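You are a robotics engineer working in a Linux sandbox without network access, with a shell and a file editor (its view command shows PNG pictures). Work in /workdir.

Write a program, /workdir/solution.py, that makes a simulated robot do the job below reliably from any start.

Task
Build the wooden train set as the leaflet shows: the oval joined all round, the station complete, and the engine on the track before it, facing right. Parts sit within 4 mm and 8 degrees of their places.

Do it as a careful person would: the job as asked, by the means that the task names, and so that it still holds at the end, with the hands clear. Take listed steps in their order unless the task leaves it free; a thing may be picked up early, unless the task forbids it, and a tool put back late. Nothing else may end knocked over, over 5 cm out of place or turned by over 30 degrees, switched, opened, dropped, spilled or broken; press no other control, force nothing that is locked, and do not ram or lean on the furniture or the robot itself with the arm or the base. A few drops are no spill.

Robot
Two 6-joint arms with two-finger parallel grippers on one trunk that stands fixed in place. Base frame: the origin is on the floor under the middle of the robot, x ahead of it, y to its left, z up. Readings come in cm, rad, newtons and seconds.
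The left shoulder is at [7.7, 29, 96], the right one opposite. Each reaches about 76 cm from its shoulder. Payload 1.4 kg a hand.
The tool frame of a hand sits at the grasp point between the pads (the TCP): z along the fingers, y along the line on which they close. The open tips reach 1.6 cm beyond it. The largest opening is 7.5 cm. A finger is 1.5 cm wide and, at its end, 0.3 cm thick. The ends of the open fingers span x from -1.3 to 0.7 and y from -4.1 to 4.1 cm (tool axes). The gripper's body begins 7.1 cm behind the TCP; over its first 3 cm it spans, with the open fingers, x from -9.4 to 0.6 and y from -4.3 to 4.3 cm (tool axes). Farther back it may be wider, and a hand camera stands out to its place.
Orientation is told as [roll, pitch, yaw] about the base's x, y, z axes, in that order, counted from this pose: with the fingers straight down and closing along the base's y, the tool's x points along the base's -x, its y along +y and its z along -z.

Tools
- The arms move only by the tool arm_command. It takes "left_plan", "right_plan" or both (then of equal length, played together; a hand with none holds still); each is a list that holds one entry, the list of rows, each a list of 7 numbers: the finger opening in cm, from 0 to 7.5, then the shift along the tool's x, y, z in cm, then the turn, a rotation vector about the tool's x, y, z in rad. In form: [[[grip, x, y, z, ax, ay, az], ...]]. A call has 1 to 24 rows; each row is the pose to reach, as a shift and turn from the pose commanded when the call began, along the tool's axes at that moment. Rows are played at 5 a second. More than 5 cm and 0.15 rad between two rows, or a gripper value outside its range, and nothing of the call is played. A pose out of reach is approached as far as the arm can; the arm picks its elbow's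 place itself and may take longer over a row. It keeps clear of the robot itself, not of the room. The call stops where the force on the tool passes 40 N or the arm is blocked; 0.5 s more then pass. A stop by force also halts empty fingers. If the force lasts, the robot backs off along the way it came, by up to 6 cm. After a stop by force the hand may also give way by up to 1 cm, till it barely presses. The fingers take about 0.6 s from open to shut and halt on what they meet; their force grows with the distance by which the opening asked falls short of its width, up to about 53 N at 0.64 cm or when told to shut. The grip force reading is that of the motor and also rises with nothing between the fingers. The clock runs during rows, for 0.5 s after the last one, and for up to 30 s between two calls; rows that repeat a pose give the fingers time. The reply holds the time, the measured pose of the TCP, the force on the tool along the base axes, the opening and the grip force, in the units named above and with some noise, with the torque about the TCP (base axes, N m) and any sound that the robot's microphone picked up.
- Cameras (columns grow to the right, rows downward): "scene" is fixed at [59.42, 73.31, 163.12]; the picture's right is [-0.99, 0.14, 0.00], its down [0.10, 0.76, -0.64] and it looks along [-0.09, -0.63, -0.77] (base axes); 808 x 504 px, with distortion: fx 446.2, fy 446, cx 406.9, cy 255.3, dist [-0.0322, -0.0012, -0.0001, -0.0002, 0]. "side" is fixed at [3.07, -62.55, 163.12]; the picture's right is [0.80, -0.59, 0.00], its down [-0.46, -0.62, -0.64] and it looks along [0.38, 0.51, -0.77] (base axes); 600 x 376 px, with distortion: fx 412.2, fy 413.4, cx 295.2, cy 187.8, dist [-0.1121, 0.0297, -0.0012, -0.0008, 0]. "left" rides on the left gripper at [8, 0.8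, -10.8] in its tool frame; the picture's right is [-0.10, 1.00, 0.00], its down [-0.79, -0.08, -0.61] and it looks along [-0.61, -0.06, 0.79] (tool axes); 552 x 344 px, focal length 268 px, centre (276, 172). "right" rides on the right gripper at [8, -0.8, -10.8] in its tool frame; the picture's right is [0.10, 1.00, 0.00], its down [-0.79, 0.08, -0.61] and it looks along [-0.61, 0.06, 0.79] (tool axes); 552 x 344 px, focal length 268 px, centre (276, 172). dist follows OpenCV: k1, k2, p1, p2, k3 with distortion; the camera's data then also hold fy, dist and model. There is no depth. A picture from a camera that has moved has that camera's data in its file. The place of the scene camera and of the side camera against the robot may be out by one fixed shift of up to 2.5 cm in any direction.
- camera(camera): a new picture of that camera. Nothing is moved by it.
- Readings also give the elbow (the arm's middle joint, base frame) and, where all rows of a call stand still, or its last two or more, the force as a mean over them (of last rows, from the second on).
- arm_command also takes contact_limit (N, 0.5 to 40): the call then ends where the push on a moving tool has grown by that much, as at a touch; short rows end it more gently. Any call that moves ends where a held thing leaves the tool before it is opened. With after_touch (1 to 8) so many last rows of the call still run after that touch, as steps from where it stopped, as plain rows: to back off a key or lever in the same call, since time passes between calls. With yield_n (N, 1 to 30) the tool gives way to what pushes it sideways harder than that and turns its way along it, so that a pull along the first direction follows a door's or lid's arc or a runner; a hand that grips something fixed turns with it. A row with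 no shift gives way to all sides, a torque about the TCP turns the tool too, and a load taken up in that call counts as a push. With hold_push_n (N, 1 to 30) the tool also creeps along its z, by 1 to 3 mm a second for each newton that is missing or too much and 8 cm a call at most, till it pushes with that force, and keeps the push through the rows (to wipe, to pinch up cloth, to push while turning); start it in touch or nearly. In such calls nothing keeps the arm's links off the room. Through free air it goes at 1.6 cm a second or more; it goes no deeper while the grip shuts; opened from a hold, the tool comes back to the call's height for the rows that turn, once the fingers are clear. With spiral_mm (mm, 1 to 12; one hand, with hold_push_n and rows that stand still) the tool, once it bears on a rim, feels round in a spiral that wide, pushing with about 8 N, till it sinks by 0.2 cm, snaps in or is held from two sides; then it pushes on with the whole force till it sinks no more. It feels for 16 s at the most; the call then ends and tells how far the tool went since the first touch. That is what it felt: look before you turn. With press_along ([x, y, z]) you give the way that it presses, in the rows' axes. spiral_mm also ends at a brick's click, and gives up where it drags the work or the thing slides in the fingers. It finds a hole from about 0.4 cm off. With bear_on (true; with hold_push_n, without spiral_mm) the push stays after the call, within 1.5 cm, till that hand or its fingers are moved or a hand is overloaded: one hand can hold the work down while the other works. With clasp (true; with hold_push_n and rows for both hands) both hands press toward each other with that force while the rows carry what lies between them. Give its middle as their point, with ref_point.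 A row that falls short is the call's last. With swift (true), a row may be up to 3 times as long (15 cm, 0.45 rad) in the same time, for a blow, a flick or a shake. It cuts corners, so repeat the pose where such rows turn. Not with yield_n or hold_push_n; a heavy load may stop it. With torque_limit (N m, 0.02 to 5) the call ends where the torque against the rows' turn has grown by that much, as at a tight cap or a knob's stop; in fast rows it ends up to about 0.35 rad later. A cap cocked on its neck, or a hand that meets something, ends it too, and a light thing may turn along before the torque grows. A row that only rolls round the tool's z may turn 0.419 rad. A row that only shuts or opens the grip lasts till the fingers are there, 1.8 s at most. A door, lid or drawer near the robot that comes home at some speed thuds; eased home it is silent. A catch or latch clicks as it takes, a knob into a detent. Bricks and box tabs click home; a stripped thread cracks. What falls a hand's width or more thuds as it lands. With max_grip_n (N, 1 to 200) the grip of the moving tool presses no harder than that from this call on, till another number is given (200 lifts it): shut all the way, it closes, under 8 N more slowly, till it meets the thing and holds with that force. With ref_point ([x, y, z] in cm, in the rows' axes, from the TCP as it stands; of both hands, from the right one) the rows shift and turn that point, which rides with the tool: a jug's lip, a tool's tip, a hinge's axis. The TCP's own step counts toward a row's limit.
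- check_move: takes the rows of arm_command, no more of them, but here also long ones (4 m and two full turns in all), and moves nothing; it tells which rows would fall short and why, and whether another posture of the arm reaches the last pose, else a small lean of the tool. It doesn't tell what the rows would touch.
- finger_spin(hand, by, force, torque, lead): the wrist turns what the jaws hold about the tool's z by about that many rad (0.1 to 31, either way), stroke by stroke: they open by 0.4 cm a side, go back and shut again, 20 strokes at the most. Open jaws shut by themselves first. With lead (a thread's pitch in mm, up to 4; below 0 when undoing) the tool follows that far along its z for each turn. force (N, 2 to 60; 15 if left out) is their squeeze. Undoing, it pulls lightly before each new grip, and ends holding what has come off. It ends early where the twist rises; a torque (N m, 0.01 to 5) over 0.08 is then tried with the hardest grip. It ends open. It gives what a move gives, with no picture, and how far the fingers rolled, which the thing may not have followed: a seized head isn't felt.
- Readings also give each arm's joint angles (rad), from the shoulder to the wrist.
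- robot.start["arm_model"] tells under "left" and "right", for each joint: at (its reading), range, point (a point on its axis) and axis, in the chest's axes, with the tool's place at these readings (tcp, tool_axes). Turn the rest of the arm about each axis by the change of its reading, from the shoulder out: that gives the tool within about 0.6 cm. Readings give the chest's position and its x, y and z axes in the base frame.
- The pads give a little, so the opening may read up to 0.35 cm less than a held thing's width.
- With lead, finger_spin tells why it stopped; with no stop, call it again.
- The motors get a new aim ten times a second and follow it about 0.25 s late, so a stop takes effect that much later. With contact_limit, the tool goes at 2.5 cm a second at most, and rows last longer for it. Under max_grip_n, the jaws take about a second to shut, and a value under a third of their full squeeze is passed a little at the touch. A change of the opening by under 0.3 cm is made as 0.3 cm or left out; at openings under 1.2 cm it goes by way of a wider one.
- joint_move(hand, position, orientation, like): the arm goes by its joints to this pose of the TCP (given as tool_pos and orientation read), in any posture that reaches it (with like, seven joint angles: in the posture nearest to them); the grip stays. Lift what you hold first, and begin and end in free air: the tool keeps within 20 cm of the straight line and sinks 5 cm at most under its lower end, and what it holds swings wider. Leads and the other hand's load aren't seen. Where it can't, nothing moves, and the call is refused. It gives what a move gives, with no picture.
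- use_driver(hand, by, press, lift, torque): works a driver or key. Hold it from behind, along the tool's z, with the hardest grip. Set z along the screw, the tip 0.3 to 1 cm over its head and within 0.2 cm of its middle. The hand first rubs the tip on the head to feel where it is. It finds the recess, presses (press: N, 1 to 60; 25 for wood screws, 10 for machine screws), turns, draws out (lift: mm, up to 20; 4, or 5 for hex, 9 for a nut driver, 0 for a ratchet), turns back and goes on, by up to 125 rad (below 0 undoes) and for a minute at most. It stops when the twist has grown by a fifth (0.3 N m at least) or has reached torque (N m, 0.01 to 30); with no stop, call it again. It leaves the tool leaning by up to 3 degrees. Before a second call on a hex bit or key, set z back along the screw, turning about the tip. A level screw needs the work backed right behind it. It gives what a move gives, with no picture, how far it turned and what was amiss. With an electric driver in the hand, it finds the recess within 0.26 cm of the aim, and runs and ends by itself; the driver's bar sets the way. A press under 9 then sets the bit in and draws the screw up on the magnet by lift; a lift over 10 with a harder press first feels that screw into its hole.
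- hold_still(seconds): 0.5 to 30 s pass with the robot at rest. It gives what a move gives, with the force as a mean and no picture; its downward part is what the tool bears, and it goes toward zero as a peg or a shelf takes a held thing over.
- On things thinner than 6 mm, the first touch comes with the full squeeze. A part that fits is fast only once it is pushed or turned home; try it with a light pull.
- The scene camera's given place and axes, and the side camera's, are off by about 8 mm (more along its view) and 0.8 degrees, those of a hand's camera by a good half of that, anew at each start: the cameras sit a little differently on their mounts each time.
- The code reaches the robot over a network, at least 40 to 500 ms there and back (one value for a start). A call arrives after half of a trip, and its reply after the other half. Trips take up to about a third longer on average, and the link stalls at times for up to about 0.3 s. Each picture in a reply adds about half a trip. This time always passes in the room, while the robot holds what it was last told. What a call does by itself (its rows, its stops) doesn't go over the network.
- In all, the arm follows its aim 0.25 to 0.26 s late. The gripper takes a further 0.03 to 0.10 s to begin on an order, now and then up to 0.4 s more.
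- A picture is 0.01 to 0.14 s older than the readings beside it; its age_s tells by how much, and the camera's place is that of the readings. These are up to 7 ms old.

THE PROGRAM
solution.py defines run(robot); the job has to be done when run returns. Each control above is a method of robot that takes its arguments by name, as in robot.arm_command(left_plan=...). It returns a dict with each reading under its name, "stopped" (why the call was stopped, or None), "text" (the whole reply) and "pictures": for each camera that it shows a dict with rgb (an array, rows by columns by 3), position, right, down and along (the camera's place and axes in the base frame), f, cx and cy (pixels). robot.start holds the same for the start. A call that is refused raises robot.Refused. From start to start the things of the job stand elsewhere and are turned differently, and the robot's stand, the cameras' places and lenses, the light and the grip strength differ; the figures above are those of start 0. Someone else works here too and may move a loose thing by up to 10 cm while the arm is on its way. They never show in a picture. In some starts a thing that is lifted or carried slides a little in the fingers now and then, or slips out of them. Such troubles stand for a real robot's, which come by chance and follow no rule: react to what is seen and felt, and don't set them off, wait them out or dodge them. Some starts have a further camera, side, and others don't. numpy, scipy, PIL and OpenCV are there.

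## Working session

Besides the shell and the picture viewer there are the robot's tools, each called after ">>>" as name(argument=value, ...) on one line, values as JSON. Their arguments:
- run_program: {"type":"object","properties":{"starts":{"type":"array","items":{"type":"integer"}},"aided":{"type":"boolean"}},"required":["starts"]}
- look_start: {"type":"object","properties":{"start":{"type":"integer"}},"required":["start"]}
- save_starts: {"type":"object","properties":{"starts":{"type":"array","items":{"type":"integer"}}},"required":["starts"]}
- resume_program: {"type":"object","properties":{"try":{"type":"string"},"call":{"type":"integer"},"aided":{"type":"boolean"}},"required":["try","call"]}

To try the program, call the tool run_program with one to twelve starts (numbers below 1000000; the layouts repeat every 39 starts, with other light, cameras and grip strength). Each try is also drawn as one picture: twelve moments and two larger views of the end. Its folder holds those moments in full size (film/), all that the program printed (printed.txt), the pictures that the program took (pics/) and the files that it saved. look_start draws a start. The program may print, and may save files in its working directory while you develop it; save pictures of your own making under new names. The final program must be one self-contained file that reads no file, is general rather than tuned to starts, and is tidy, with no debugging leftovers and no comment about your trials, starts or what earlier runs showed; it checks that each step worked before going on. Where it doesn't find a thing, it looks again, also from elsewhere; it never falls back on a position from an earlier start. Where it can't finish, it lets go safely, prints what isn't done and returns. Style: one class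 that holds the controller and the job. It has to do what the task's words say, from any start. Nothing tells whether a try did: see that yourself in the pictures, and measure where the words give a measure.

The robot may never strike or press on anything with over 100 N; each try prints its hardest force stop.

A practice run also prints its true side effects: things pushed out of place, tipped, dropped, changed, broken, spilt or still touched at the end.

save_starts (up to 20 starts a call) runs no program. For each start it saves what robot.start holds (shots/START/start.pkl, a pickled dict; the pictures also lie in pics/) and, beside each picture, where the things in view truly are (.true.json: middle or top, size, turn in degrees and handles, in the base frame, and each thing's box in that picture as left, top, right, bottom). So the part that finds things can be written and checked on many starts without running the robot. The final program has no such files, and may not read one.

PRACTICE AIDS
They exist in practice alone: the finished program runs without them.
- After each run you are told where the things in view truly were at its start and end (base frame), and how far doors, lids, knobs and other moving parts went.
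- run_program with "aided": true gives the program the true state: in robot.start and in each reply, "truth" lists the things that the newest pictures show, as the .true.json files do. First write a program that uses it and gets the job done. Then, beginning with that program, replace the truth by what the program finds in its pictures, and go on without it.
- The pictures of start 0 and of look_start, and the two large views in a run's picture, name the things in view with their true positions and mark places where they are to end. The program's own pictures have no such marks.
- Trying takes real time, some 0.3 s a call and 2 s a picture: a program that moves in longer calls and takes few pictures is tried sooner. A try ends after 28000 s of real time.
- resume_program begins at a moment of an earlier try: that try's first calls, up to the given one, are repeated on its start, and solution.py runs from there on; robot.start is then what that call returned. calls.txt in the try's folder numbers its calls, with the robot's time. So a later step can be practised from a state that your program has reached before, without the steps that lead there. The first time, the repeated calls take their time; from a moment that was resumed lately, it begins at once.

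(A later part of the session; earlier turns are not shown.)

```bash
cd /workdir && cat src/50_class*
```

```text
# ---------------------------------------------------------------------------------------- the job

PART_SLOTS = 26
HOVER, SAFE_LEVEL, FINGER_GAP, BLOCKED = 3.0, 8.5, 1.4, 8.0
STATES = 60 + 6 * PART_SLOTS
# Where each hand looks from, the first place also being where it waits: x, y, z, yaw and tilt.
LOOKOUTS = ((25, 41, 21, 0, 0), (29, 42, 17, 0.9, 0.1), (42, 34, 16, 0.2, 0.35),
            (40, 17, 16, -0.5, 0.25), (26, 15, 19, -1.2, -0.1), (24, 25, 19, 1.1, 0))


class TrainBuilder:
    """The controller of both arms, its knowledge of the table, and the steps of the leaflet."""

    def __init__(self, robot):
        self.robot = robot
        self.parts = {}
        self.looks = 0
        self.hints = []
        self.glimpses = []
        self.top = self.walls = self.edge = self.site = None
        self.random = np.random.default_rng(0)
        self.touch_ups = np.zeros(len(STEPS))
        self.covariance = np.zeros((STATES, STATES))
        self.arms = []
        for index, (name, side) in enumerate(SIDES.items()):
            rows = np.arange(30 * index, 30 * index + 30)
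            self.covariance[rows, rows] = ERROR_SIGMA ** 2
            self.arms.append(Record(name=name, side=side, rows=rows, errors=ERROR_MEAN.copy(),
                                    joints=np.zeros(6), aim=None, opening=FULL_OPENING, width=0.0,
                                    held=None, mount=None, cloth=CLOTH_COLOUR, view=None))

    # ------------------------------------------------------------------------------- the filter

    @staticmethod
    def joint_errors(arm, joints):
        sag = arm.errors[SAG] * joint_loads(arm.side, joints)
        return arm.errors[OFFSETS] + sag + arm.errors[PLAY]

    @staticmethod
    def base(arm):
        shoulder = shift(*SHOULDER * [1, arm.side, 1])
        return nudge(shoulder, arm.errors[BASE]) @ inverse(shoulder)

    def tool(self, arm, joints=None):
        """Where the tool of an arm truly is, now or at other joint readings."""
        joints = arm.joints if joints is None else joints
        return self.base(arm) @ tool_at(arm.side, joints + self.joint_errors(arm, joints))

    def camera(self, arm, joints=None):
        return self.tool(arm, joints) @ arm.mount @ nudge(np.eye(4), arm.errors[MOUNT])

    def joints_for(self, arm, tool):
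        """The joint readings at which the tool is truly at a pose, or at each of many."""
        joints = solve_joints(arm.side, inverse(self.base(arm)) @ tool)
        return joints - self.joint_errors(arm, joints if joints.ndim == 1 else arm.joints)

    def tool_twists(self, arm, origin):
        """How each state of the filter moves a point that rides on the tool."""
        frames = links(arm.side, arm.joints + self.joint_errors(arm, arm.joints))
        joints = twists_about(*joint_axes(arm.side, frames), origin)
        shoulder = shift(*SHOULDER * [1, arm.side, 1])
        twists = np.zeros((6, STATES))
        twists[:, arm.rows[:MOUNT.start]] = np.hstack(
            [joints, joints * joint_loads(arm.side, arm.joints), joints,
             frame_twists(shoulder, origin)])
        return twists

    def mount_twists(self, arm, origin):
        twists = np.zeros((6, STATES))
        twists[:, arm.rows[MOUNT]] = frame_twists(self.camera(arm), origin)
        return twists

    def sight_twists(self, arm, part):
        """How each state of the filter moves a part against the camera of an arm."""
        origin = part.pose[:3, 3]
        return np.eye(STATES)[part.rows] - self.tool_twists(arm, origin) - self.mount_twists(arm, origin)

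    def spread(self, twists):
        return twists @ self.covariance @ twists.T

    def measure(self, twists, noise, information, pull):
        """Takes in a measurement of some twists, given as information and pull."""
        common = self.covariance @ twists.T
        gain = common @ np.linalg.inv(np.eye(len(pull)) + information @ (twists @ common + noise))
        self.covariance -= gain @ information @ common.T
        self.covariance = (self.covariance + self.covariance.T) / 2
        change = gain @ pull
        for arm in self.arms:
            arm.errors += change[arm.rows]
        for part in self.parts.values():
            part.pose = nudge(part.pose, change[part.rows])

    def remap(self, rows, twists):
        """Replaces some states by a linear function of all."""
        self.covariance[rows] = twists @ self.covariance
        self.covariance[:, rows] = self.covariance @ twists.T

    def loosen(self, part, tilt=0.0, yaw=0.0, slide=0.0, rise=0.0):
        self.covariance[part.rows, part.rows] += np.square([tilt, tilt, yaw, slide, slide, rise])

    def sense(self, arm, reply):
        """Takes in an arm's readings; what the hand holds goes with it."""
        joints = np.delete(reply[arm.name + "_joint angles"], 2)
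        arm.width = reply[arm.name + "_width"]
        part, before = arm.held, self.tool(arm)
        if part:
            own = np.eye(STATES)[part.rows]
            self.remap(part.rows, own - self.tool_twists(arm, part.pose[:3, 3]))
        play, kept = arm.rows[PLAY], np.where(abs(joints - arm.joints) < 0.0005, 0.8, 0.0)
        self.remap(play, kept[:, None] * np.eye(STATES)[play])
        self.covariance[play, play] += (1 - kept ** 2) * JOINT_PLAY ** 2
        drift = arm.rows[OFFSETS]
        self.covariance[drift, drift] += OFFSET_DRIFT ** 2 * abs(joints - arm.joints).max()
        arm.errors[PLAY] *= kept
        arm.joints = joints
        if part:
            motion = self.tool(arm) @ inverse(before)
            part.pose = motion @ part.pose
            self.remap(part.rows, block_diag(motion[:3, :3], motion[:3, :3]) @ own
                       + self.tool_twists(arm, part.pose[:3, 3]))
            self.loosen(part, 0.003, 0.002, 0.01, 0.01)

    def add_part(self, kind, pose):
        free = [slot for slot in range(PART_SLOTS) if slot not in self.parts]
        slot = free[0] if free else min(self.parts, key=lambda key: self.parts[key].sightings)
        shape = MODELS[kind]
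        part = Record(kind=kind, shape=shape, pose=pose, slot=slot, seen=-1, sightings=0,
                      rows=np.arange(60 + 6 * slot, 66 + 6 * slot), resting=False,
                      lamps=np.zeros(4))
        self.parts[slot] = part
        self.remap(part.rows, np.zeros((6, STATES)))
        return part

    def forget(self, part):
        if self.known(part):
            del self.parts[part.slot]

    def known(self, part):
        return self.parts.get(part.slot) is part

    def holder(self, part):
        return next((arm for arm in self.arms if arm.held is part), None)

    def rest(self, part):
        """Takes a part to stand on the table, if that agrees with what is known of it."""
        upright = flat(*part.pose[:2, 3], yaw_of(part.pose))
        gap = twist_to(upright, part.pose)[[0, 1, 5]]
        twists = np.eye(STATES)[part.rows[[0, 1, 5]]]
        doubt = self.spread(twists) + variances(0.01, 0.01, 0.08)
        if gap @ np.linalg.solve(doubt, gap) < 14:
            information = np.linalg.inv(variances(0.002, 0.002, 0.01))
            self.measure(twists, 0, information, information @ gap)
            part.resting = True

    # ----------------------------------------------------------------------------------- seeing

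    def view_of(self, arm, picture):
        """A hand camera's picture, balanced on the cloth and with the hand itself masked."""
        cloth = cloth_colour(picture["rgb"])
        arm.cloth = arm.cloth if cloth is None else cloth
        colour = cv2.GaussianBlur(picture["rgb"].astype(np.float32), (0, 0), 0.6)
        colour *= CLOTH_COLOUR / arm.cloth
        view = Record(pose=self.camera(arm), focal=picture["f"], colour=colour,
                      centre=np.array([picture["cx"], picture["cy"]]) - 0.5,
                      labels=paint_labels(colour))
        hand = finger_solids(arm.width) + [palm_solid(arm.width)]
        view.hidden = grow(cover(view, hand, self.tool(arm)), 3)
        return view

    def find_mount(self, arm):
        """Finds where a hand's camera sits by the open fingers in its first picture."""
        start, picture = self.robot.start, self.robot.start["pictures"][arm.name]
        self.sense(arm, start)
        tool, camera = shift(*start[arm.name + "_tool_pos"]), shift(*picture["position"])
        tool[:3, :3] = Rotation.from_euler("xyz", start[arm.name + "_orientation"]).as_matrix()
        camera[:3, :3] = Rotation.from_matrix(
            np.c_[picture["right"], picture["down"], picture["along"]]).as_matrix()
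        arm.mount = inverse(tool @ DOWN) @ camera
        view, tool = self.view_of(arm, picture), self.tool(arm)
        view.hidden[:] = np.arange(len(view.hidden))[:, None] > 1.25 * view.centre[1]
        fingers, twists = model(finger_solids(arm.width), BLACK), -self.mount_twists(arm, tool[:3, 3])
        fit = fit_model(view, fingers, tool, self.spread(twists), reach=30)
        fit = fit_model(view, fingers, tool, self.spread(twists), start=fit.pose, reach=6)
        if fit.quality > 0.5:
            self.measure(twists, variances([0.004] * 3, [0.04] * 3), fit.information, fit.pull)

    def look(self, arm):
        """Takes a picture with a hand's camera and brings all knowledge up to date with it."""
        arm.view = view = self.view_of(arm, self.robot.camera(camera=arm.name)["pictures"][arm.name])
        self.looks += 1
        eye = view.pose[:3, 3]
        for part in sorted(self.parts.values(), key=lambda part: (
                part.shape.edges is None, np.linalg.norm(part.pose[:3, 3] - eye))):
            self.track(arm, view, part)
        self.detect(arm, view)
        return view

    def screens(self, view, shape, pose, part=None):
        """The other parts that may hide some of a shape in a picture."""
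        pixels = project(view, carry(pose, shape.points))
        return [(other.shape.solids, other.pose) for other in self.parts.values()
                if other is not part and depth(view, other.pose[:3, 3]) > 3
                and overlap_in_picture(pixels, project(view, carry(other.pose, other.shape.points)))]

    def track(self, arm, view, part):
        """Fits a known part in a picture; it is forgotten if it is plainly gone."""
        view.pose = self.camera(arm)
        shape, centre = part.shape, carry(part.pose, [part.shape.centre])[0]
        distance, ray = depth(view, centre), centre - view.pose[:3, 3]
        if distance < 4 or np.linalg.norm(ray) > SIGHT or abs(
                (project(view, centre) - view.centre) / view.centre).max() > 1.6:
            return
        others = self.screens(view, shape, part.pose, part)
        sight = in_sight(view, model_edges(view, shape, part.pose)[0], others).mean()
        if sight < (0.15 if shape.edges is not None and distance < 25 else 0.45):
            return
        twists, scale = self.sight_twists(arm, part), view.focal / distance
        blur = (1 if shape.edges is not None else 2) / scale
        noise = block_diag(0.1 * blur ** 2 * np.eye(3) / 20,
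                           0.08 * blur ** 2 * np.eye(3) + 0.003 ** 2 * np.outer(ray, ray))
        least = 0.7 if shape.edges is not None else 0.6
        overlap = 1.0
        for slack in (np.zeros(4), (0.06, 0.1, 0.6, 0.4)):
            if slack[0] and sight < 0.35:
                return
            spread = self.spread(twists) + noise + np.diag(np.square(slack)[[0, 0, 1, 2, 2, 3]])
            across = view.pose[:3, :2]
            reach = 2.5 * scale * np.sqrt(np.trace(across.T @ spread[3:, 3:] @ across) / 2)
            start = part.pose
            if reach > 5 and sight > 0.35:
                overlap, start = match_template(view, shape, part.pose, view.labels == shape.key,
                                                min(int(reach), 60))
            fit = fit_model(view, shape, part.pose, spread, others, start, np.clip(reach, 3, 6))
            if fit and fit.quality > least and fit.matches > 20 and fit.surprise < 30:
                if slack[0]:
                    self.loosen(part, *slack)
                    part.resting = False
                self.measure(twists, noise, fit.information, fit.pull)
                part.seen, part.quality = self.looks, fit.quality
                part.sightings += 1
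                if not part.resting and not self.holder(part):
                    self.rest(part)
                if part.kind == "signal":
                    self.find_lamps(view, part, fit.pose, others)
                return
        if sight > 0.6 and overlap < 0.35 and not self.holder(part):
            self.forget(part)

    def find_lamps(self, view, signal, pose, others):
        """Weighs up which face of the signal bears the lamps, and turns its model to suit."""
        faces = pose @ turn(2, np.arange(4) * PI / 2)
        lamps = carry(faces, [RED_LAMP])[:, 0]
        toward = view.pose[:3, 3] - lamps
        distances = np.linalg.norm(toward, axis=1)
        facing = -(faces[:, :3, 1] * toward).sum(1) / distances
        red = lookup(grow(view.labels == RED, 1), project(view, lamps), False)
        clear = in_sight(view, lamps, others) & (facing > 0.25)
        signal.lamps += clear * np.where(red, 2, -1) * facing * 20 / distances
        if not self.holder(signal):
            face = signal.lamps.argmax()
            signal.pose = signal.pose @ turn(2, face * PI / 2)
            signal.lamps = np.roll(signal.lamps, -face)

    def detect(self, arm, view):
        """Adds the parts that a picture shows on the cloth and that are not yet known."""
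        view.pose = self.camera(arm)
        unknown = view.hidden.copy()
        for part in self.parts.values():
            if part.seen == self.looks or self.holder(part):
                unknown |= grow(cover(view, part.shape.solids, part.pose), 2)
        for key in (BLUE, WOOD, RED, YELLOW, LEAF, WHITE):
            mask = ((view.labels == key) & ~unknown).astype(np.uint8)
            mask = cv2.morphologyEx(mask, cv2.MORPH_OPEN, np.ones((2, 2), np.uint8), anchor=(0, 0))
            if key == WHITE:
                mask = cv2.morphologyEx(mask, cv2.MORPH_TOPHAT, np.ones((27, 27), np.uint8))
            for blob in blobs(mask, view.labels == CLOTH, unknown):
                part = self.identify(arm, view, (view.labels == key) & ~unknown, key, blob)
                if part:
                    view.pose = self.camera(arm)
                    unknown |= grow(cover(view, part.shape.solids, part.pose), 2)
                else:
                    place = at_height(view, blob.centre, 1.5)
                    if blob.area * (depth(view, place) / view.focal) ** 2 > 2:
                        self.hints.append(place)

    def identify(self, arm, view, mask, key, blob):
        """Tries each kind of part of a paint, turned all ways, on a patch of that paint."""
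        best = Record(merit=0.0)
        for kind, shape in MODELS.items():
            for pose in guess_poses(view, shape, mask, blob) if shape.key == key else ():
                fit, others = Record(pose=pose), self.screens(view, shape, pose)
                for reach in (8, 5, 3):
                    fit = fit and fit_model(view, shape, pose, GUESS_SPREAD, others, fit.pose, reach)
                if fit and fit.quality > 0.7 and (
                        fit.sight > 0.55 and fit.matches > 25 or kind == "station" and fit.matches > 120):
                    overlap = match_template(view, shape, fit.pose, mask, 0)[0]
                    if overlap > 0.5 and fit.quality + overlap > best.merit:
                        best = Record(merit=fit.quality + overlap, pose=fit.pose, kind=kind)
        if not best.merit:
            return None
        for other in list(self.parts.values()):
            if np.linalg.norm(other.pose[:3, 3] - best.pose[:3, 3]) < 3.5:
                kinds = (best.kind, other.kind)
                if kinds == ("straight", "station") or other.shape.key == key and self.holder(other):
                    return None
                if kinds == ("station", "straight") or other.shape.key == key and other.seen < self.looks:
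                    self.forget(other)
        part = self.add_part(best.kind, best.pose)
        self.remap(part.rows, self.tool_twists(arm, best.pose[:3, 3]))
        self.loosen(part, 0.05, 0.1, 0.5, 0.5)
        self.track(arm, view, part)
        if part.seen < self.looks:
            self.forget(part)
            return None
        return part

    # ----------------------------------------------------------------------------------- moving

    def play(self, arm, aims, pace=1.0):
        """Commands an arm through some joint angles, in rows as long as they may be."""
        rows = [arm.aim]
        for aim in aims:
            tools = tool_at(arm.side, np.linspace(rows[-1], aim, 11))
            steps = inverse(tools[:-1]) @ tools[1:]
            length = max(np.linalg.norm(steps[:, :3, 3], axis=1).max() / 4.5,
                         Rotation.from_matrix(steps[:, :3, :3]).magnitude().max() / 0.135)
            rows += list(np.linspace(rows[-1], aim, int(10 * length / pace) + 2)[1:])
        for first in range(1, len(rows), 20):
            batch = np.array(rows[first:first + 20])
            steps = inverse(tool_at(arm.side, arm.aim)) @ tool_at(arm.side, batch)
            plan = np.c_[np.full(len(batch), arm.opening), steps[:, :3, 3],
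                         Rotation.from_matrix(steps[:, :3, :3]).as_rotvec()]
            reply = self.robot.arm_command(**{arm.name + "_plan": [plan.tolist()]})
            self.sense(arm, reply)
            arm.aim = batch[-1]
            if reply["stopped"] or abs(arm.aim - arm.joints).max() > 0.15:
                arm.aim = arm.joints
                raise RuntimeError(f"the {arm.name} arm was stopped: {reply['stopped']}")

    def follow(self, arm, path, pace=1.0):
        """Moves an arm through joint readings; the commands lead them by the joints' friction."""
        changes = np.diff([arm.joints] + list(path), axis=0)
        self.play(arm, path + DEAD_BAND * np.tanh(changes / 0.0035), pace)

    def jump(self, arm, joints):
        """Sends an arm through free air to joint angles, after which its command is known."""
        tool = tool_at(arm.side, joints)
        self.sense(arm, self.robot.joint_move(
            hand=arm.name, position=(tool[:3, 3] + [0, 0, TABLE_HEIGHT]).tolist(),
            orientation=Rotation.from_matrix((tool @ DOWN)[:3, :3]).as_euler("xyz").tolist(),
            like=np.insert(joints, 2, 0).tolist()))
        arm.aim = joints

    def grip(self, arm, opening):
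        arm.opening = opening
        self.play(arm, [arm.aim] * 2)

    @staticmethod
    def lookout(arm, index):
        x, y, z, yaw, tilt = LOOKOUTS[index]
        tool = shift(x, arm.side * y, z) @ turn(2, arm.side * yaw) @ turn(1, -tilt) @ DOWN
        return solve_joints(arm.side, tool)

    def survey(self):
        for arm in self.arms:
            self.find_mount(arm)
            self.jump(arm, self.lookout(arm, 0))
        for arm in self.arms:
            self.grip(arm, 0.0)
            for index in (5, 4, 3, 2, 1, 0):
                self.follow(arm, [self.lookout(arm, index)])
                self.glimpse(arm)

    def glimpse(self, arm):
        """Looks, and keeps the cloth in the picture for the chart of the table."""
        view = self.look(arm)
        self.glimpses.append(Record(arm=arm, joints=arm.joints, focal=view.focal, centre=view.centre,
                                    cloth=~grow((view.labels != CLOTH) | view.hidden, 1)))

    def chart_table(self):
        """Charts the open table top, the frame of its near edge, and what stands round it."""
        cloth = relief((part.shape, part.pose) for part in self.parts.values()) > 0
        for glimpse in self.glimpses:
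            glimpse.pose = self.camera(glimpse.arm, glimpse.joints)
            cloth |= seen_from_above(glimpse, glimpse.cloth)
        cloth = grow(~grow(~cloth, 3), 3)
        self.top = ~grow(~grow(cloth, 24), 24)
        places = np.stack(np.indices(GRID), -1) * CELL + CORNER
        yaws = np.radians(np.arange(-35, 35, 0.5))
        frames = turn(2, yaws)[:, :2, :2]
        bounds = np.percentile(places[::4, ::4][self.top[::4, ::4]] @ frames, (1, 99), axis=1)
        best = ((bounds[1] - bounds[0]) @ [1, 0.5]).argmin()
        ahead, aside = np.moveaxis(places @ frames[best], -1, 0)
        near, right, left = bounds[0, best, 0], bounds[0, best, 1], bounds[1, best, 1]
        self.edge = flat(near / np.cos(yaws[best]), 0, yaws[best])
        walls = ~self.top & (ahead > near + 25) & (aside > right + 3) & (aside < left - 3)
        self.walls = np.select([walls | (aside < right - 7), places[..., 0] < SHELF[0]],
                               [40, SHELF[1]], 0).astype(np.float32)
```

```bash
cd /workdir && cat src/60_work*
```

```text
    def inspect(self, point):
        """Has the better placed hand look at a point, from a new side each time."""
        best = Record(cost=np.inf)
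        for arm in self.arms:
            x, y, z, yaw, tilt = self.random.uniform((-32, -28, 12, -1.7, -0.2),
                                                     (12, 28, 20, 1.7, 0.7), (1500, 5)).T
            x, y = x + point[0], y + point[1]
            tools = (shift(x, y, z) @ turn(2, yaw + np.arctan2(y - arm.side * SHOULDER[1], x))
                     @ turn(1, -tilt) @ DOWN)
            cameras = tools @ inverse(self.tool(arm)) @ self.camera(arm)
            local = carry(inverse(cameras), [point])[:, 0]
            pixels = arm.view.focal * local[:, :2] / np.maximum(local[:, 2:], 1) + arm.view.centre
            hidden = grow(np.pad(arm.view.hidden[1:-1, 1:-1], 1, constant_values=True), 45)
            distances = np.linalg.norm(local, axis=1)
            costs = distances * (2 - cameras[:, 2, 3] / distances) + 0.3 * np.maximum(
                0, -arm.side * y)
            able = (joint_room(self.joints_for(arm, tools)) > 0.15) & ~lookup(hidden, pixels, True)
            able[able] = clearance(widen(self.walls, 3), tools[able], hand_points(arm.width)) > 0
            if able.any() and costs[able].min() < best.cost:
                best = Record(cost=costs[able].min(), arm=arm, tool=tools[able][costs[able].argmin()])
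        if best.cost < np.inf:
            self.travel(best.arm, best.tool)
            self.look(best.arm)

    def missing(self):
        kinds = [part.kind for part in self.parts.values()]
        return [kind for kind, shape in MODELS.items() if kinds.count(kind) < shape.count]

    def search(self):
        """Looks for missing parts: first where something showed, then all over the table."""
        top = ~grow(~self.top, 10)
        grid = [np.array([x, y, 0.0]) for x in (28, 48, 66) for y in range(-54, 55, 18)]
        visited = []
        while self.missing():
            explained = widen(self.standing(), 2) > 0
            hints = [hint for hint in self.hints[::-1] if not explained[cells(hint)]]
            points = [point for point in hints + grid if top[cells(point)]
                      and all(np.linalg.norm(point - other) > 7 for other in visited)]
            if not points:
                break
            visited.append(points[0])
            self.inspect(points[0])
        self.hints.clear()

    # ------------------------------------------------------------------------- room to move in

    def standing(self, parts=None):
        """A chart of the heights of some parts, or of all that are not in a hand."""
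        if parts is None:
            parts = [part for part in self.parts.values() if not self.holder(part)]
        return relief((part.shape, part.pose) for part in parts)

    def obstacles(self, part):
        """Charts of what to keep off when moving a part, each with the price of not doing so."""
        others = [other for other in self.parts.values() if other is not part]
        loose = {other.slot for other in self.loose()}
        everything = np.maximum(self.standing(others), widen(self.walls, 0.5))
        fixed = np.maximum(self.standing([other for other in others if other.slot not in loose]),
                           widen(self.walls, 0.5))
        movable = self.standing([other for other in others if other.slot in loose])
        return Record(movable=widen(movable, 1.0), hand=[
            (widen(fixed, 0.25), np.inf), (widen(movable, 0.5), BLOCKED),
            (widen(everything, 0.75), 1.0), (widen(everything, 1.5), 0.4)])

    def grip_costs(self, arm, shape, grips, poses, obstacles, costs=0.0):
        """Adds to costs, for each pose of a part and each grip on it, how awkward that is."""
        tools = poses[:, None] @ grips
        costs = costs + np.zeros(tools.shape[:2])
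        for height in (0, HOVER):
            able = np.isfinite(costs)
            room = joint_room(self.joints_for(arm, shift(z=height) @ tools[able]))
            costs[able] += np.where(room > 0.05, 0.06 / np.maximum(room, 0.05), np.inf)
        able = np.isfinite(costs)
        points = carry(tools[able], hand_points(shape.width + FINGER_GAP))
        under = cells(points)
        for chart, price in obstacles.hand:
            costs[able] += np.where((points[..., 2] < chart[under]).any(-1), price, 0)
        return costs

    def plan(self, part, goals, obstacles, extra=0.0):
        """The easiest way to take a part straight to one of some poses, each with an extra cost."""
        shape, best = part.shape, Record(cost=np.inf, part=part)
        extra = extra + BLOCKED * (clearance(obstacles.movable, goals, shape.sole) < -0.1)
        for arm in self.arms:
            if arm.held is part:
                grips, costs = (inverse(part.pose) @ self.tool(arm))[None], 0.0
            elif self.holder(part):
                continue
            else:
                grips = shape.grips
                costs = self.grip_costs(arm, shape, grips, part.pose[None], obstacles,
                                        shape.grip_costs)
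            costs = self.grip_costs(arm, shape, grips, goals, obstacles, costs + extra[:, None])
            goal, grip = np.unravel_index(costs.argmin(), costs.shape)
            if costs[goal, grip] < best.cost:
                best = Record(cost=costs[goal, grip], part=part, arm=arm, goal=goals[goal],
                              grip=grips[grip])
        return best

    def plan_stopover(self, part, goals, obstacles, aside):
        """The best way to a free spot from which a part can go on to one of some poses. A part
        that is put aside stays clear of the oval."""
        shape = part.shape
        x, y, yaw = self.random.uniform((20, -55, -PI), (62, 55, PI), (4000, 3)).T
        x[:48], y[:48] = carry(part.pose, [shape.centre])[0, :2]
        spots = flat(x, y, yaw) @ shift(*-shape.centre[:2])
        others = self.standing([other for other in self.parts.values() if other is not part])
        taken = np.maximum(widen(others, 2.25), np.maximum(widen(self.walls, 6), grow(~self.top, 10)))
        oval = widen(relief((step.shape, self.frame() @ step.pose) for step in OVAL), 3.5)
        spots = spots[clearance(taken, spots, shape.sole) >= 0][:350]
        inside = clearance(oval, spots, shape.sole) < 0
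        onward = np.full(len(spots), 12.0 if aside else np.inf)
        for arm in self.arms:
            costs = self.grip_costs(arm, shape, shape.grips, goals, obstacles, shape.grip_costs).min(0)
            easy = np.argsort(costs)[:24]
            onward = np.minimum(onward, self.grip_costs(
                arm, shape, shape.grips[easy], spots, obstacles, costs[easy]).min(1, initial=np.inf))
        extra = onward + inside * (np.inf if aside else 0.3) + 0.02 * np.linalg.norm(
            spots[:, :3, 3] - part.pose[:3, 3], axis=1)
        best = np.argsort(extra)[:200]
        if not len(best):
            return Record(cost=np.inf, part=part)
        return self.plan(part, spots[best], obstacles, extra[best])

    def blocker(self, plan):
        """A loose part that is in the way of a plan, if there is one."""
        shape = plan.part.shape
        tools = np.array([plan.goal] + [plan.part.pose] * (not plan.arm.held)) @ plan.grip
        for other in self.loose():
            chart = self.standing([other])
            if other is not plan.part and (
                    clearance(widen(chart, 1.0), plan.goal, shape.sole) < -0.1 or clearance(
                        widen(chart, 0.5), tools, hand_points(shape.width + FINGER_GAP)).min() < 0):
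                return other
        return None

    def reachable(self, arm, tools):
        """Joint readings for poses of the tool, or as near to them as the arm gets."""
        return np.clip(self.joints_for(arm, tools), JOINT_LOW + 0.02, JOINT_HIGH - 0.02)

    def straight_path(self, arm, start, goal):
        twist = twist_to(goal, start)
        count = int(max(np.linalg.norm(twist[3:]) / 2.5, np.linalg.norm(twist[:3]) / 0.12)) + 1
        return list(self.reachable(arm, np.array(
            [nudge(start, share * twist) for share in np.arange(1, count + 1) / count])))

    def glide(self, arm, tool, pace=1.0):
        self.follow(arm, self.straight_path(arm, self.tool(arm), tool), pace)

    def travel(self, arm, goal):
        """Takes a hand up, over whatever is in the way and down to a pose. A load stays low."""
        if not np.allclose(goal, self.tool(arm, self.lookout(arm, 0))):
            self.park(self.arms[arm is self.arms[0]])
        start, points = self.tool(arm), hand_points(arm.width)
        if arm.held:
            points = np.vstack([points, carry(inverse(start) @ arm.held.pose, arm.held.shape.sole)])
        chart = widen(np.maximum(self.standing() + 1.5, self.walls), 2.0)
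        best = Record(cost=np.inf)
        for level, inward in product((3.5, 5.5, 9, 11.5, 15)[0 if arm.held else 2:], (0, 7, 14)):
            ends = [shift(z=max(0, level - carry(tool, points)[:, 2].min())) @ tool
                    for tool in (start, goal)]
            pulls = [SHOULDER[:2] * [1, arm.side] - tool[:2, 3] for tool in ends]
            near = [shift(*pull * np.clip(np.linalg.norm(pull) - 28, 0, inward) / np.linalg.norm(pull))
                    @ tool for pull, tool in zip(pulls, ends)]
            way = self.reachable(arm, np.array([ends[0], *near, ends[1]]))
            joints = np.vstack([np.linspace(way[i], way[i + 1], count)
                                for i, count in enumerate((5, 30, 5))])
            tools = self.base(arm) @ tool_at(arm.side, joints + self.joint_errors(arm, arm.joints))
            cost = (clearance(chart, tools, points) < 0).sum() + 0.02 * (level + inward)
            if cost < best.cost:
                best = Record(cost=cost, ends=ends, way=list(way[1:] if inward else way[3:]))
        self.follow(arm, self.straight_path(arm, start, best.ends[0]) + best.way
                    + self.straight_path(arm, best.ends[1], goal))

    def park(self, arm):
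        home = self.lookout(arm, 0)
        if abs(arm.joints - home).max() > 0.1:
            self.travel(arm, self.tool(arm, home))

    # ------------------------------------------------------------------------ taking and setting

    def sight(self, arm, part):
        """Looks, and fails unless the picture shows a part."""
        self.look(arm)
        if part.seen < self.looks:
            if not arm.held:
                self.forget(part)
            raise RuntimeError(f"the {part.kind} is not where it was expected")

    def holding_at(self, arm, pose):
        """The pose of the tool that brings the part it holds to a pose."""
        return pose @ inverse(arm.held.pose) @ self.tool(arm)

    def pick(self, arm, part, grip):
        """Closes the fingers on a part, looking on the way down."""
        shape, planned = part.shape, part.pose.copy()
        arm.opening = shape.width + FINGER_GAP
        top = carry(part.pose, shape.points)[:, 2].max()
        tips = carry(part.pose @ grip, [[0, 0, TIP]])[0, 2]
        self.travel(arm, shift(z=max(SAFE_LEVEL, top + 2.5) - tips) @ part.pose @ grip)
        self.look(arm)
        change = twist_to(part.pose, planned)
        if not self.known(part) or np.linalg.norm(change[3:]) > 2 or np.linalg.norm(change[:3]) > 0.3:
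            raise RuntimeError(f"the {part.kind} is not where it was expected")
        self.glide(arm, shift(z=top + 0.8 - tips) @ part.pose @ grip)
        self.sight(arm, part)
        for height in (top + 0.3 - tips, 0.0):
            goal = shift(z=height) @ part.pose @ grip
            for _ in range(3):
                if np.linalg.norm(twist_to(goal, self.tool(arm))[3:]) > 0.17:
                    self.glide(arm, goal)
        self.note("grip", arm, part, self.tool(arm) @ inverse(grip))  # dev
        self.grip(arm, 0.0)
        if abs(arm.width - shape.width + 0.1) > 0.5:
            raise RuntimeError(f"the fingers did not close on the {part.kind} as they should")
        self.clamp(arm, part, grip)
        self.look(arm)
        self.note("held", arm, part, self.tool(arm) @ inverse(grip))  # dev

    def clamp(self, arm, part, grip):
        """Takes in that the fingers have centred a part and turned it square to them."""
        tool = self.tool(arm)
        self.loosen(part, 0.02, 0.1, 0.2, 0.02)
        select = block_diag(tool[:3, [0, 2]].T, tool[:3, 1])
        own = frame_twists(shift(*part.pose[:3, 3]), tool[:3, 3]) @ np.eye(STATES)[part.rows]
        gap = select @ twist_to(tool, part.pose @ grip)
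        information = np.linalg.inv(variances(0.015, 0.025, 0.06))
        self.measure(select @ (own - self.tool_twists(arm, tool[:3, 3])), 0, information,
                     information @ gap)
        arm.held, part.resting = part, False

    def take(self, plan):
        """Gets the part of a plan into the hand and clear of the table."""
        if not plan.arm.held:
            self.pick(plan.arm, plan.part, plan.grip)
            self.glide(plan.arm, shift(z=HOVER) @ self.tool(plan.arm), 0.4)
            self.sight(plan.arm, plan.part)
            self.note("lifted", plan.arm, plan.part, self.tool(plan.arm) @ inverse(plan.grip))  # dev

    def release(self, arm):
        """Opens the fingers a little and takes them up off the part."""
        part, arm.held = arm.held, None
        self.grip(arm, min(arm.width + 1.1, FULL_OPENING))
        self.loosen(part, 0.02, 0.02, 0.08, 0.15)
        self.jostle(part)
        top = carry(part.pose, part.shape.points)[:, 2].max()
        tips = carry(self.tool(arm), [[0, 0, TIP]])[0, 2]
        self.glide(arm, shift(z=top + 1.5 - tips) @ self.tool(arm), 0.4)
        self.look(arm)

    def jostle(self, part):
        """Allows for a part having pushed its neighbours a little."""
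        for other in self.parts.values():
            if other is not part and np.linalg.norm(other.pose[:3, 3] - part.pose[:3, 3]) < 17:
                share = 0.3 if other.kind == "station" else 1.0
                self.loosen(other, 0, 0.006 * share, 0.04 * share)

    def lower(self, arm, pose):
        """Brings the held part down to a pose in which it stands on something."""
        for _ in range(3):
            self.glide(arm, self.holding_at(arm, shift(z=-0.05) @ pose), 0.3)
            if carry(arm.held.pose, arm.held.shape.sole)[:, 2].min() < pose[2, 3] + 0.1:
                return

    def set_down(self, plan):
        """Carries out a plan that ends with its part standing on the table."""
        self.take(plan)
        self.travel(plan.arm, self.holding_at(plan.arm, shift(z=2.0) @ plan.goal))
        self.sight(plan.arm, plan.part)
        self.note("over", plan.arm, plan.part, plan.goal)  # dev
        self.lower(plan.arm, plan.goal)
        self.note("down", plan.arm, plan.part, plan.goal)  # dev
        self.release(plan.arm)

    def insert(self, arm, step):
        """Steers the held part into the seat of a step. Where it lands on the rim, it is lifted
        again and set on anew."""
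        part = arm.held

        def seat():
            return nearest_alike(part.shape, self.seat(step), part.pose)

        def over(height):
            return self.holding_at(arm, shift(z=height) @ seat())

        for height in (step.entry + 1.2, step.entry + 0.4):
            self.glide(arm, over(height))
            self.sight(arm, part)
        for _ in range(14):
            self.note("hover", arm, part, seat())  # dev
            heights = step.entry + np.array([0.3, 0.2, -0.1, -0.45])
            self.follow(arm, self.reachable(arm, np.array([over(height) for height in heights])), 0.2)
            self.jostle(part)
            if misfit(part.shape, part.pose, seat()).height < step.entry - 0.2:
                self.glide(arm, over(-0.1), 0.3)
            self.sight(arm, part)
            if misfit(part.shape, part.pose, seat()).height < 0.5 * step.entry:
                self.note("home", arm, part, seat())  # dev
                return
        raise RuntimeError(f"the {part.kind} does not go into its seat")

    def settle(self, arm, step):
        """Shifts the held part within its seat to just where the leaflet has it, and lets go."""
        part = arm.held
        for _ in range(4):
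            goal = self.frame() @ step.pose if step.track and step.index < 9 else self.seat(step)
            goal = nearest_alike(part.shape, goal, part.pose)
            off = misfit(part.shape, part.pose, goal)
            self.note("settle", arm, part, goal)  # dev
            if off.side < 0.09 and off.height < 0.2 and off.yaw < 0.05:
                break
            self.glide(arm, self.holding_at(arm, shift(z=0.05) @ goal))
            self.jostle(part)
            self.sight(arm, part)
        self.release(arm)
        self.note("after", arm, part, nearest_alike(part.shape, self.frame() @ step.pose, part.pose))  # dev

    # ---------------------------------------------------------------------------------- the steps

    def choose_site(self):
        """Picks the place for the station, facing the robot, at which the oval is easiest to lay."""
        clear = Record(hand=[(widen(self.walls, 1.5), np.inf)])
        others = widen(self.standing([part for part in self.parts.values() if part.kind != "station"]), 1.5)
        sites = [self.edge @ flat(max(4.0, 24 - self.edge[0, 3]) + x, y, -PI / 2)
                 for x in (0, 2) for y in range(-6, 7, 2)]
        costs = np.zeros(len(sites))
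        for step in OVAL:
            poses = np.array(sites) @ step.pose
            easiest = np.min([self.grip_costs(arm, step.shape, step.shape.grips, poses, clear,
                                              step.shape.grip_costs) for arm in self.arms], (0, 2))
            costs += np.minimum(easiest, 20) + 0.3 * (clearance(others, poses, step.shape.sole) < 0)
        self.site = sites[costs.argmin()]

    def frame(self):
        """The pose of the station once it stands on its site; until then, the site."""
        station = self.occupant(STEPS[0])
        return station.pose if station else self.site

    def occupant(self, step):
        """The part that sits in the seat of a step, if one does."""
        goal = self.frame() @ step.pose if step.index else self.site
        reach, twist = (3.5, 0.15) if not step.index else (1.2, 0.15) if step.track else (0.6, 0.7)
        for part in self.parts.values():
            if part.kind == step.kind and not self.holder(part):
                off = misfit(part.shape, part.pose, goal)
                if (off.side < reach and off.yaw < twist and off.tilt < 0.12
                        and off.height < max(0.18, 0.4 * step.entry)):
                    return part
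        return None

    def loose(self):
        seated = {part.slot for part in map(self.occupant, STEPS) if part}
        return [part for part in self.parts.values() if part.slot not in seated]

    def seat(self, step):
        """Where the part of a step goes in, by what is known now of the parts that it joins."""
        pose = self.frame() @ step.pose
        if step.track:
            before, after = (self.occupant(OVAL[(step.index + way) % len(OVAL)]) for way in (-1, 1))
            pose = joined(step.kind, before.kind, before.pose) if before else pose
            if after:
                ends = np.array([(pose @ joint_centre(step.kind, sign))[:3, 3] for sign in (-1, 1)])
                socket = after.pose @ joint_centre(after.kind, -1) @ shift(-JOINT_SLACK)
                pose = laid_on(ends, np.array([ends[0], socket[:3, 3]])) @ pose
        elif step.kind == "roof":
            posts = [self.occupant(other) for other in STEPS if other.kind == "post"]
            if all(posts):
                tops = np.array([carry(post.pose, [[0, 0, 6.0]])[0] for post in posts])
                pose = laid_on(carry(self.frame(), np.c_[POST_HOLES, [0, 0]]), tops) @ pose
        return pose

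    def put_aside(self, part, depth=0):
        """Takes a loose part out of the way, after whatever is in its own way."""
        goals = np.vstack([alike(step.shape, self.frame() @ step.pose) for step in STEPS
                           if step.kind == part.kind and not self.occupant(step)] or [[self.site]])
        plan = self.plan_stopover(part, goals, self.obstacles(part), part.kind != "station")
        self.say("aside", part.kind, part.pose[:2, 3], plan.cost)  # dev
        if plan.cost == np.inf or depth > 2:
            raise RuntimeError(f"the {part.kind} cannot be put aside")
        blocker = None if plan.arm.held else self.blocker(plan)
        if blocker:
            self.put_aside(blocker, depth + 1)
        else:
            self.set_down(plan)

    def work_on(self, step):
        """Does a step, or the next thing that is needed for it."""
        held = [arm.held for arm in self.arms if arm.held]
        if held and held[0].kind != step.kind:
            return self.put_aside(held[0])
        parts = held or [part for part in self.loose() if part.kind == step.kind]
        if not parts:
            self.search()
            if step.kind in self.missing():
                raise RuntimeError(f"the {step.kind} is not to be found")
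            return None
        goals = alike(step.shape, self.seat(step))
        obstacles = [self.obstacles(part) for part in parts]
        plan = min((self.plan(part, goals, around) for part, around in zip(parts, obstacles)),
                   key=lambda plan: plan.cost)
        direct = True
        if plan.cost > 4.5:
            for part, around in zip(parts, obstacles):
                detour = self.plan_stopover(part, goals, around, False)
                if detour.cost + 0.5 * direct < plan.cost:
                    plan, direct = detour, False
        self.say("step", step.index, step.kind, plan.part.pose[:2, 3], plan.cost, direct)  # dev
        if plan.cost == np.inf:
            raise RuntimeError(f"the {step.kind} is out of reach")
        blocker = self.blocker(plan)
        if blocker:
            return self.put_aside(plan.arm.held or blocker)
        if not direct or not step.index:
            return self.set_down(plan)
        self.take(plan)
        self.travel(plan.arm, self.holding_at(plan.arm, shift(z=step.entry + 2.2) @ plan.goal))
        self.sight(plan.arm, plan.part)
        self.insert(plan.arm, step)
        return self.settle(plan.arm, step)

    def recover(self):
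        """Brings both arms into a known state after something went wrong."""
        for arm in self.arms:
            if arm.held and arm.width < arm.held.shape.width - 0.9:
                self.hints.append(arm.held.pose[:3, 3] * [1, 1, 0])
                self.forget(arm.held)
                arm.held = None
            if not arm.held and arm.opening == 0 and arm.width > 0.5:
                self.grip(arm, min(arm.width + 1.1, FULL_OPENING))
            tips = carry(self.tool(arm), [[0, 0, TIP]])[0, 2]
            if tips < 15:
                self.glide(arm, shift(z=2.0 if arm.held else max(2, 10 - tips)) @ self.tool(arm))
                self.jump(arm, arm.joints)
                self.look(arm)

    def build(self):
        self.survey()
        self.chart_table()
        self.search()
        self.choose_site()
        self.carry_on()

    def carry_on(self):
        troubles = 0
        for _ in range(80):
            self.save()  # dev
            step = next((step for step in STEPS if not self.occupant(step)), None)
            if step is None or troubles > 6:
                break
            try:
                self.work_on(step)
                troubles *= not self.occupant(step)
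            except RuntimeError as trouble:
                print("Trying again:", trouble)
                troubles += 1
                self.recover()
        for arm in self.arms:
            self.park(arm)
```

```bash
cd /workdir && cat dev/log.py dev/main.py dev/rec.py replay.py lv.py dv.py; cat t12.py; ls runs shots/0
```

```text
import traceback
np.set_printoptions(precision=2,suppress=True,linewidth=170)
class Dev(TrainBuilder):
    def note(s,tag,arm,part,goal):
        g=twist_to(part.pose,goal)
        print(f'  [{s.robot.n}] {tag} {part.kind} d={(g[3:]*10).round(1)}mm rot={np.degrees(g[:3]).round(1)} q={part.quality:.2f} lead={((arm.aim-arm.joints)*1000).round()}')
    def say(s,*a): print(f'[{s.robot.n} t={s.robot.t:.0f}]',*a)
    def look(s,arm):
        d=dict(arms=[Record(**{**a.__dict__,'view':None,'held':a.held and a.held.slot}) for a in s.arms],parts={k:Record(**{**p.__dict__,'shape':None}) for k,p in s.parts.items()},covariance=s.covariance,looks=s.looks,site=s.site,walls=None)
        open(f'K{s.robot.n+1:04d}.pkl','wb').write(pickle.dumps(d))
        v=super().look(arm)
        im=(255*np.clip(v.colour/255,0,1)**.8).astype('u1');im=cv2.resize(im,None,fx=2,fy=2,interpolation=cv2.INTER_CUBIC)
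        for p in s.parts.values():
            if depth(v,p.pose[:3,3])<4: continue
            px=project(v,model_edges(v,p.shape,p.pose)[0])*2+.5;col=(255,0,255) if p.seen==s.looks else (0,255,255)
            for q in np.rint(px).astype(int):
                if 0<=q[0]<1103 and 0<=q[1]<687: im[q[1]:q[1]+2,q[0]:q[0]+2]=col
        cv2.imwrite(f'L{s.robot.n:04d}.jpg',im[::-1,::-1,::-1],[cv2.IMWRITE_JPEG_QUALITY,85])
        return v
    def save(s):
        d={k:v for k,v in s.__dict__.items() if k!='robot' and not callable(v)}
        open(f'S{s.robot.n:04d}.pkl','wb').write(zlib.compress(pickle.dumps(d),1))
    def load(s,path):
        s.__dict__.update(pickle.loads(zlib.decompress(open(path,'rb').read())))
        for p in s.parts.values(): p.shape=MODELS[p.kind]
        s.robot.n=int(path[-8:-4]);open('off','w').write(str(s.robot.n))
    def report(s):
        out=[]
        for st in STEPS:
            p=s.occupant(st)
            if p:
                m=misfit(p.shape,p.pose,s.frame()@st.pose);out.append('%s %.1f/%.1f/%.0f'%(st.kind[:3],m.side*10,m.height*10,np.degrees(m.yaw)))
            else: out.append(st.kind.upper())
        s.say('END',', '.join(out))
def run(robot):
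    b=Dev(Rec(robot))
    try:
        if robot.start['time_s']>0: b.load(open('/workdir/resume.txt').read().strip());b.carry_on()
        else: b.build()
    except Exception: traceback.print_exc(file=sys.stdout)
    b.save();b.report()
import pickle, time, sys, zlib
class Rec:
    """records every call"""
    def __init__(s, robot):
        s.r=robot; s.Refused=robot.Refused; s.start=robot.start; s.f=open('calls.pkl','wb'); s.n=0; s.t=0; s.truth=robot.start.get('truth'); s.last=robot.start
        st=dict(robot.start); st['pictures']={k:v for k,v in st['pictures'].items() if k in ('left','right')}
        pickle.dump(('start',{},st),s.f)
    def __getattr__(s,name):
        def call(**kw):
            r=getattr(s.r,name)(**kw); s.n+=1; s.t=r.get('time_s',s.t); s.truth=r.get('truth',s.truth)
            if 'time_s' in r: s.last=r
            pickle.dump((name,kw,r),s.f); s.f.flush(); return r
        return call
from dv import *
def load(path):
    f=open(path+'/calls.pkl','rb');L=[]
    while True:
        try: L.append(pickle.load(f))
        except EOFError: return L
class Fake:
    class Refused(Exception): pass
    def __init__(s,path): s.L=load(path);s.start=s.L[0][2];s.i=0
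    def __getattr__(s,name):
        def call(**kw):
            s.i+=1;n,k,r=s.L[s.i];assert n==name,(n,name,s.i);return r
        return call
def overlay(b,v,flip=True):
    im=(255*np.clip(v.colour/255,0,1)**.8).astype('u1')
    for p in b.parts.values():
        if depth(v,p.pose[:3,3])<4: continue
        px=project(v,model_edges(v,p.shape,p.pose)[0]);col=(255,0,255) if p.seen==b.looks else (0,255,255)
        for q in np.rint(px).astype(int):
            if 0<=q[0]<552 and 0<=q[1]<344: im[q[1],q[0]]=col
    return im[::-1,::-1]
import zlib,glob,os
def state(path):
    b=TrainBuilder(None);b.__dict__.update(pickle.loads(zlib.decompress(open(path,'rb').read())))
    for p in b.parts.values(): p.shape=MODELS[p.kind]
    return b
class Stop(Exception): pass
def upto(run,n):
    """builder replayed to just before call n (needs unchanged decisions)"""
    r=glob.glob('/workdir/runs/'+run+'*')[0];S=[f for f in sorted(glob.glob(r+'/S*.pkl')) if int(f[-8:-4])<n][-1]
    b=state(S);L=load(r);n0=int(S[-8:-4]);off=int(open(r+'/off').read()) if os.path.exists(r+'/off') else 0
    class F:
        Refused=Stop;i=n0
        def __getattr__(s,name):
            def call(**kw):
                s.i+=1
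                if s.i==n: raise Stop
                k,_,rep=L[s.i-off];assert k==name,(k,name,s.i);return rep
            return call
    b.robot=F();b.note=b.say=b.save=lambda *a:None
    try: b.carry_on()
    except Stop: pass
    return b,L[n-off][2]
_L={}
def snap(run,n):
    """builder just before look n, ready for b.look(arm)"""
    r=glob.glob('/workdir/runs/'+run+'*')[0]
    if r not in _L: _L.clear();_L[r]=load(r)
    off=int(open(r+'/off').read()) if os.path.exists(r+'/off') else 0
    _,kw,rep=_L[r][n-off];b=TrainBuilder(Record(camera=lambda **k:rep));b.__dict__.update(pickle.load(open(r+'/K%04d.pkl'%n,'rb')))
    for p in b.parts.values(): p.shape=MODELS[p.kind]
    for a in b.arms: a.held=b.parts.get(a.held)
    b.note=b.say=lambda *a:None
    return b,b.arms[kw['camera']=='right'],rep['pictures'][kw['camera']]
# lv.py run n1 n2 ... : montage of overlay looks (nearest at or before)
import sys,glob,cv2
from mont import mont
r=glob.glob('runs/'+sys.argv[1]+'*')[0];fs=sorted(glob.glob(r+'/L*.jpg'));ims=[];lab=[]
for a in sys.argv[2:]:
    if '-' in a: lo,hi=map(int,a.split('-'));sel=[f for f in fs if lo<=int(f[-8:-4])<=hi]
    else: sel=[[f for f in fs if int(f[-8:-4])<=int(a)][-1]]
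    for f in sel: ims.append(cv2.imread(f)[:,:,::-1]);lab.append(f[-8:-4])
n=len(ims);mont(ims,1 if n==1 else 2 if n<=4 else 3,s=1 if n==1 else .66 if n<=4 else .45,label=lab)
# dev helpers
import pickle,sys
from core import *
from mont import *
from tr import truth
np.set_printoptions(precision=3,suppress=True,linewidth=170)
KIND={'toy station':'station','curved track':'curve','straight track':'straight','toy engine':'engine','roof post':'post','toy signal':'signal','toy tree':'tree','station roof':'roof'}
def tpose(t):
    k=KIND.get(t['name'],'roof'); off={'curve':(-.43,-.305),'straight':(-.86,0),'station':(0,-4.8)}.get(k,(0,0))
    P=flat(*t['centre'][:2],np.radians(t['yaw']))@shift(*off); P[2,3]=t['foot_top_z'][0]-74
    return k,P
def toolpose(r,h):
    P=np.eye(4);P[:3,:3]=Rotation.from_euler('xyz',r[h+'_orientation']).as_matrix();P=P@DOWN;P[:3,3]=np.array(r[h+'_tool_pos'])-[0,0,74];return P
def mkview(p,cloth=None):
    P=np.eye(4);P[:3,:3]=np.c_[p['right'],p['down'],p['along']];P[:3,3]=p['position']-[0,0,74]
    U,_,V=np.linalg.svd(P[:3,:3]);P[:3,:3]=U@V
    c=cloth_colour(p['rgb']) if cloth is None else cloth
    if c is None: c=CLOTH_COLOUR
    col=cv2.GaussianBlur(p['rgb'].astype('f4'),(0,0),.6)*CLOTH_COLOUR/c
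    v=Record(pose=P,focal=p['f'],centre=np.array([p['cx']-.5,p['cy']-.5]),colour=col,labels=paint_labels(col),rgb=p['rgb'])
    v.hidden=np.zeros(v.labels.shape,bool);return v
def crop(v,px,pts=(),S=400,half=None,cols=((255,0,255),(0,255,255),(255,255,0))):
    lo,hi=px.min(0),px.max(0);c=(lo+hi)/2;half=half or (hi-lo).max()/2+8;s=S/2/half
    M=np.array([[-s,0,S/2+s*c[0]],[0,-s,S/2+s*c[1]]])
    im=cv2.warpAffine(np.clip(v.rgb*1.0,0,255).astype('u1'),M,(S,S),flags=cv2.INTER_CUBIC)
    im=(255*(im/255.)**.75).astype('u1')
    for P,col in zip(pts,cols):
        for q in P:
            if np.isfinite(q).all(): cv2.circle(im,tuple(np.rint((M@np.r_[q,1])*16).astype(int)),16,col,-1,cv2.LINE_AA,4)
    return im
# which parts have no feasible grip at their true start poses (table only)
from dv import *
for s in range(39):
    out=[]
    for t in truth(s):
        k,P=tpose(t);m=MODELS[k];best=-1
        tools=P@m.grips;ok=carry(tools,hand_points(m.width+1.4))[...,2].min(-1)>0
        n=0
        for side in (1,-1):
            r=np.minimum(joint_room(solve_joints(side,tools)),joint_room(solve_joints(side,shift(z=3)@tools)))
            n+=((r>.06)&ok).sum()
        if n<3:
            d=P[:2,3]-[6,30*np.sign(P[1,3])]
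            out.append('%s n=%d (%.0f,%.0f) r=%.0f off=%.0f'%(k,n,*P[:2,3],np.hypot(*d),np.degrees(wrap(yaw_of(P)-np.arctan2(d[1],d[0]),PI))))
    if out: print(s,out)
for k,m in MODELS.items(): print(k,carry(m.grips,hand_points(m.width+1.4))[...,2].min(-1)[:7].round(2))
runs:
003_start8
004_start0
005_start0
006_start0
007_start0
007_start33
008_start8
009_start0
009_start1
009_start10
009_start11
009_start2
009_start3
009_start4
009_start5
009_start6
009_start7
009_start8
009_start9
010_start0
011_start0
011_start1
012_start1
013_start1
014_start1
015_start1
016_start9
017_start9

shots/0:
pics
start.pkl
```

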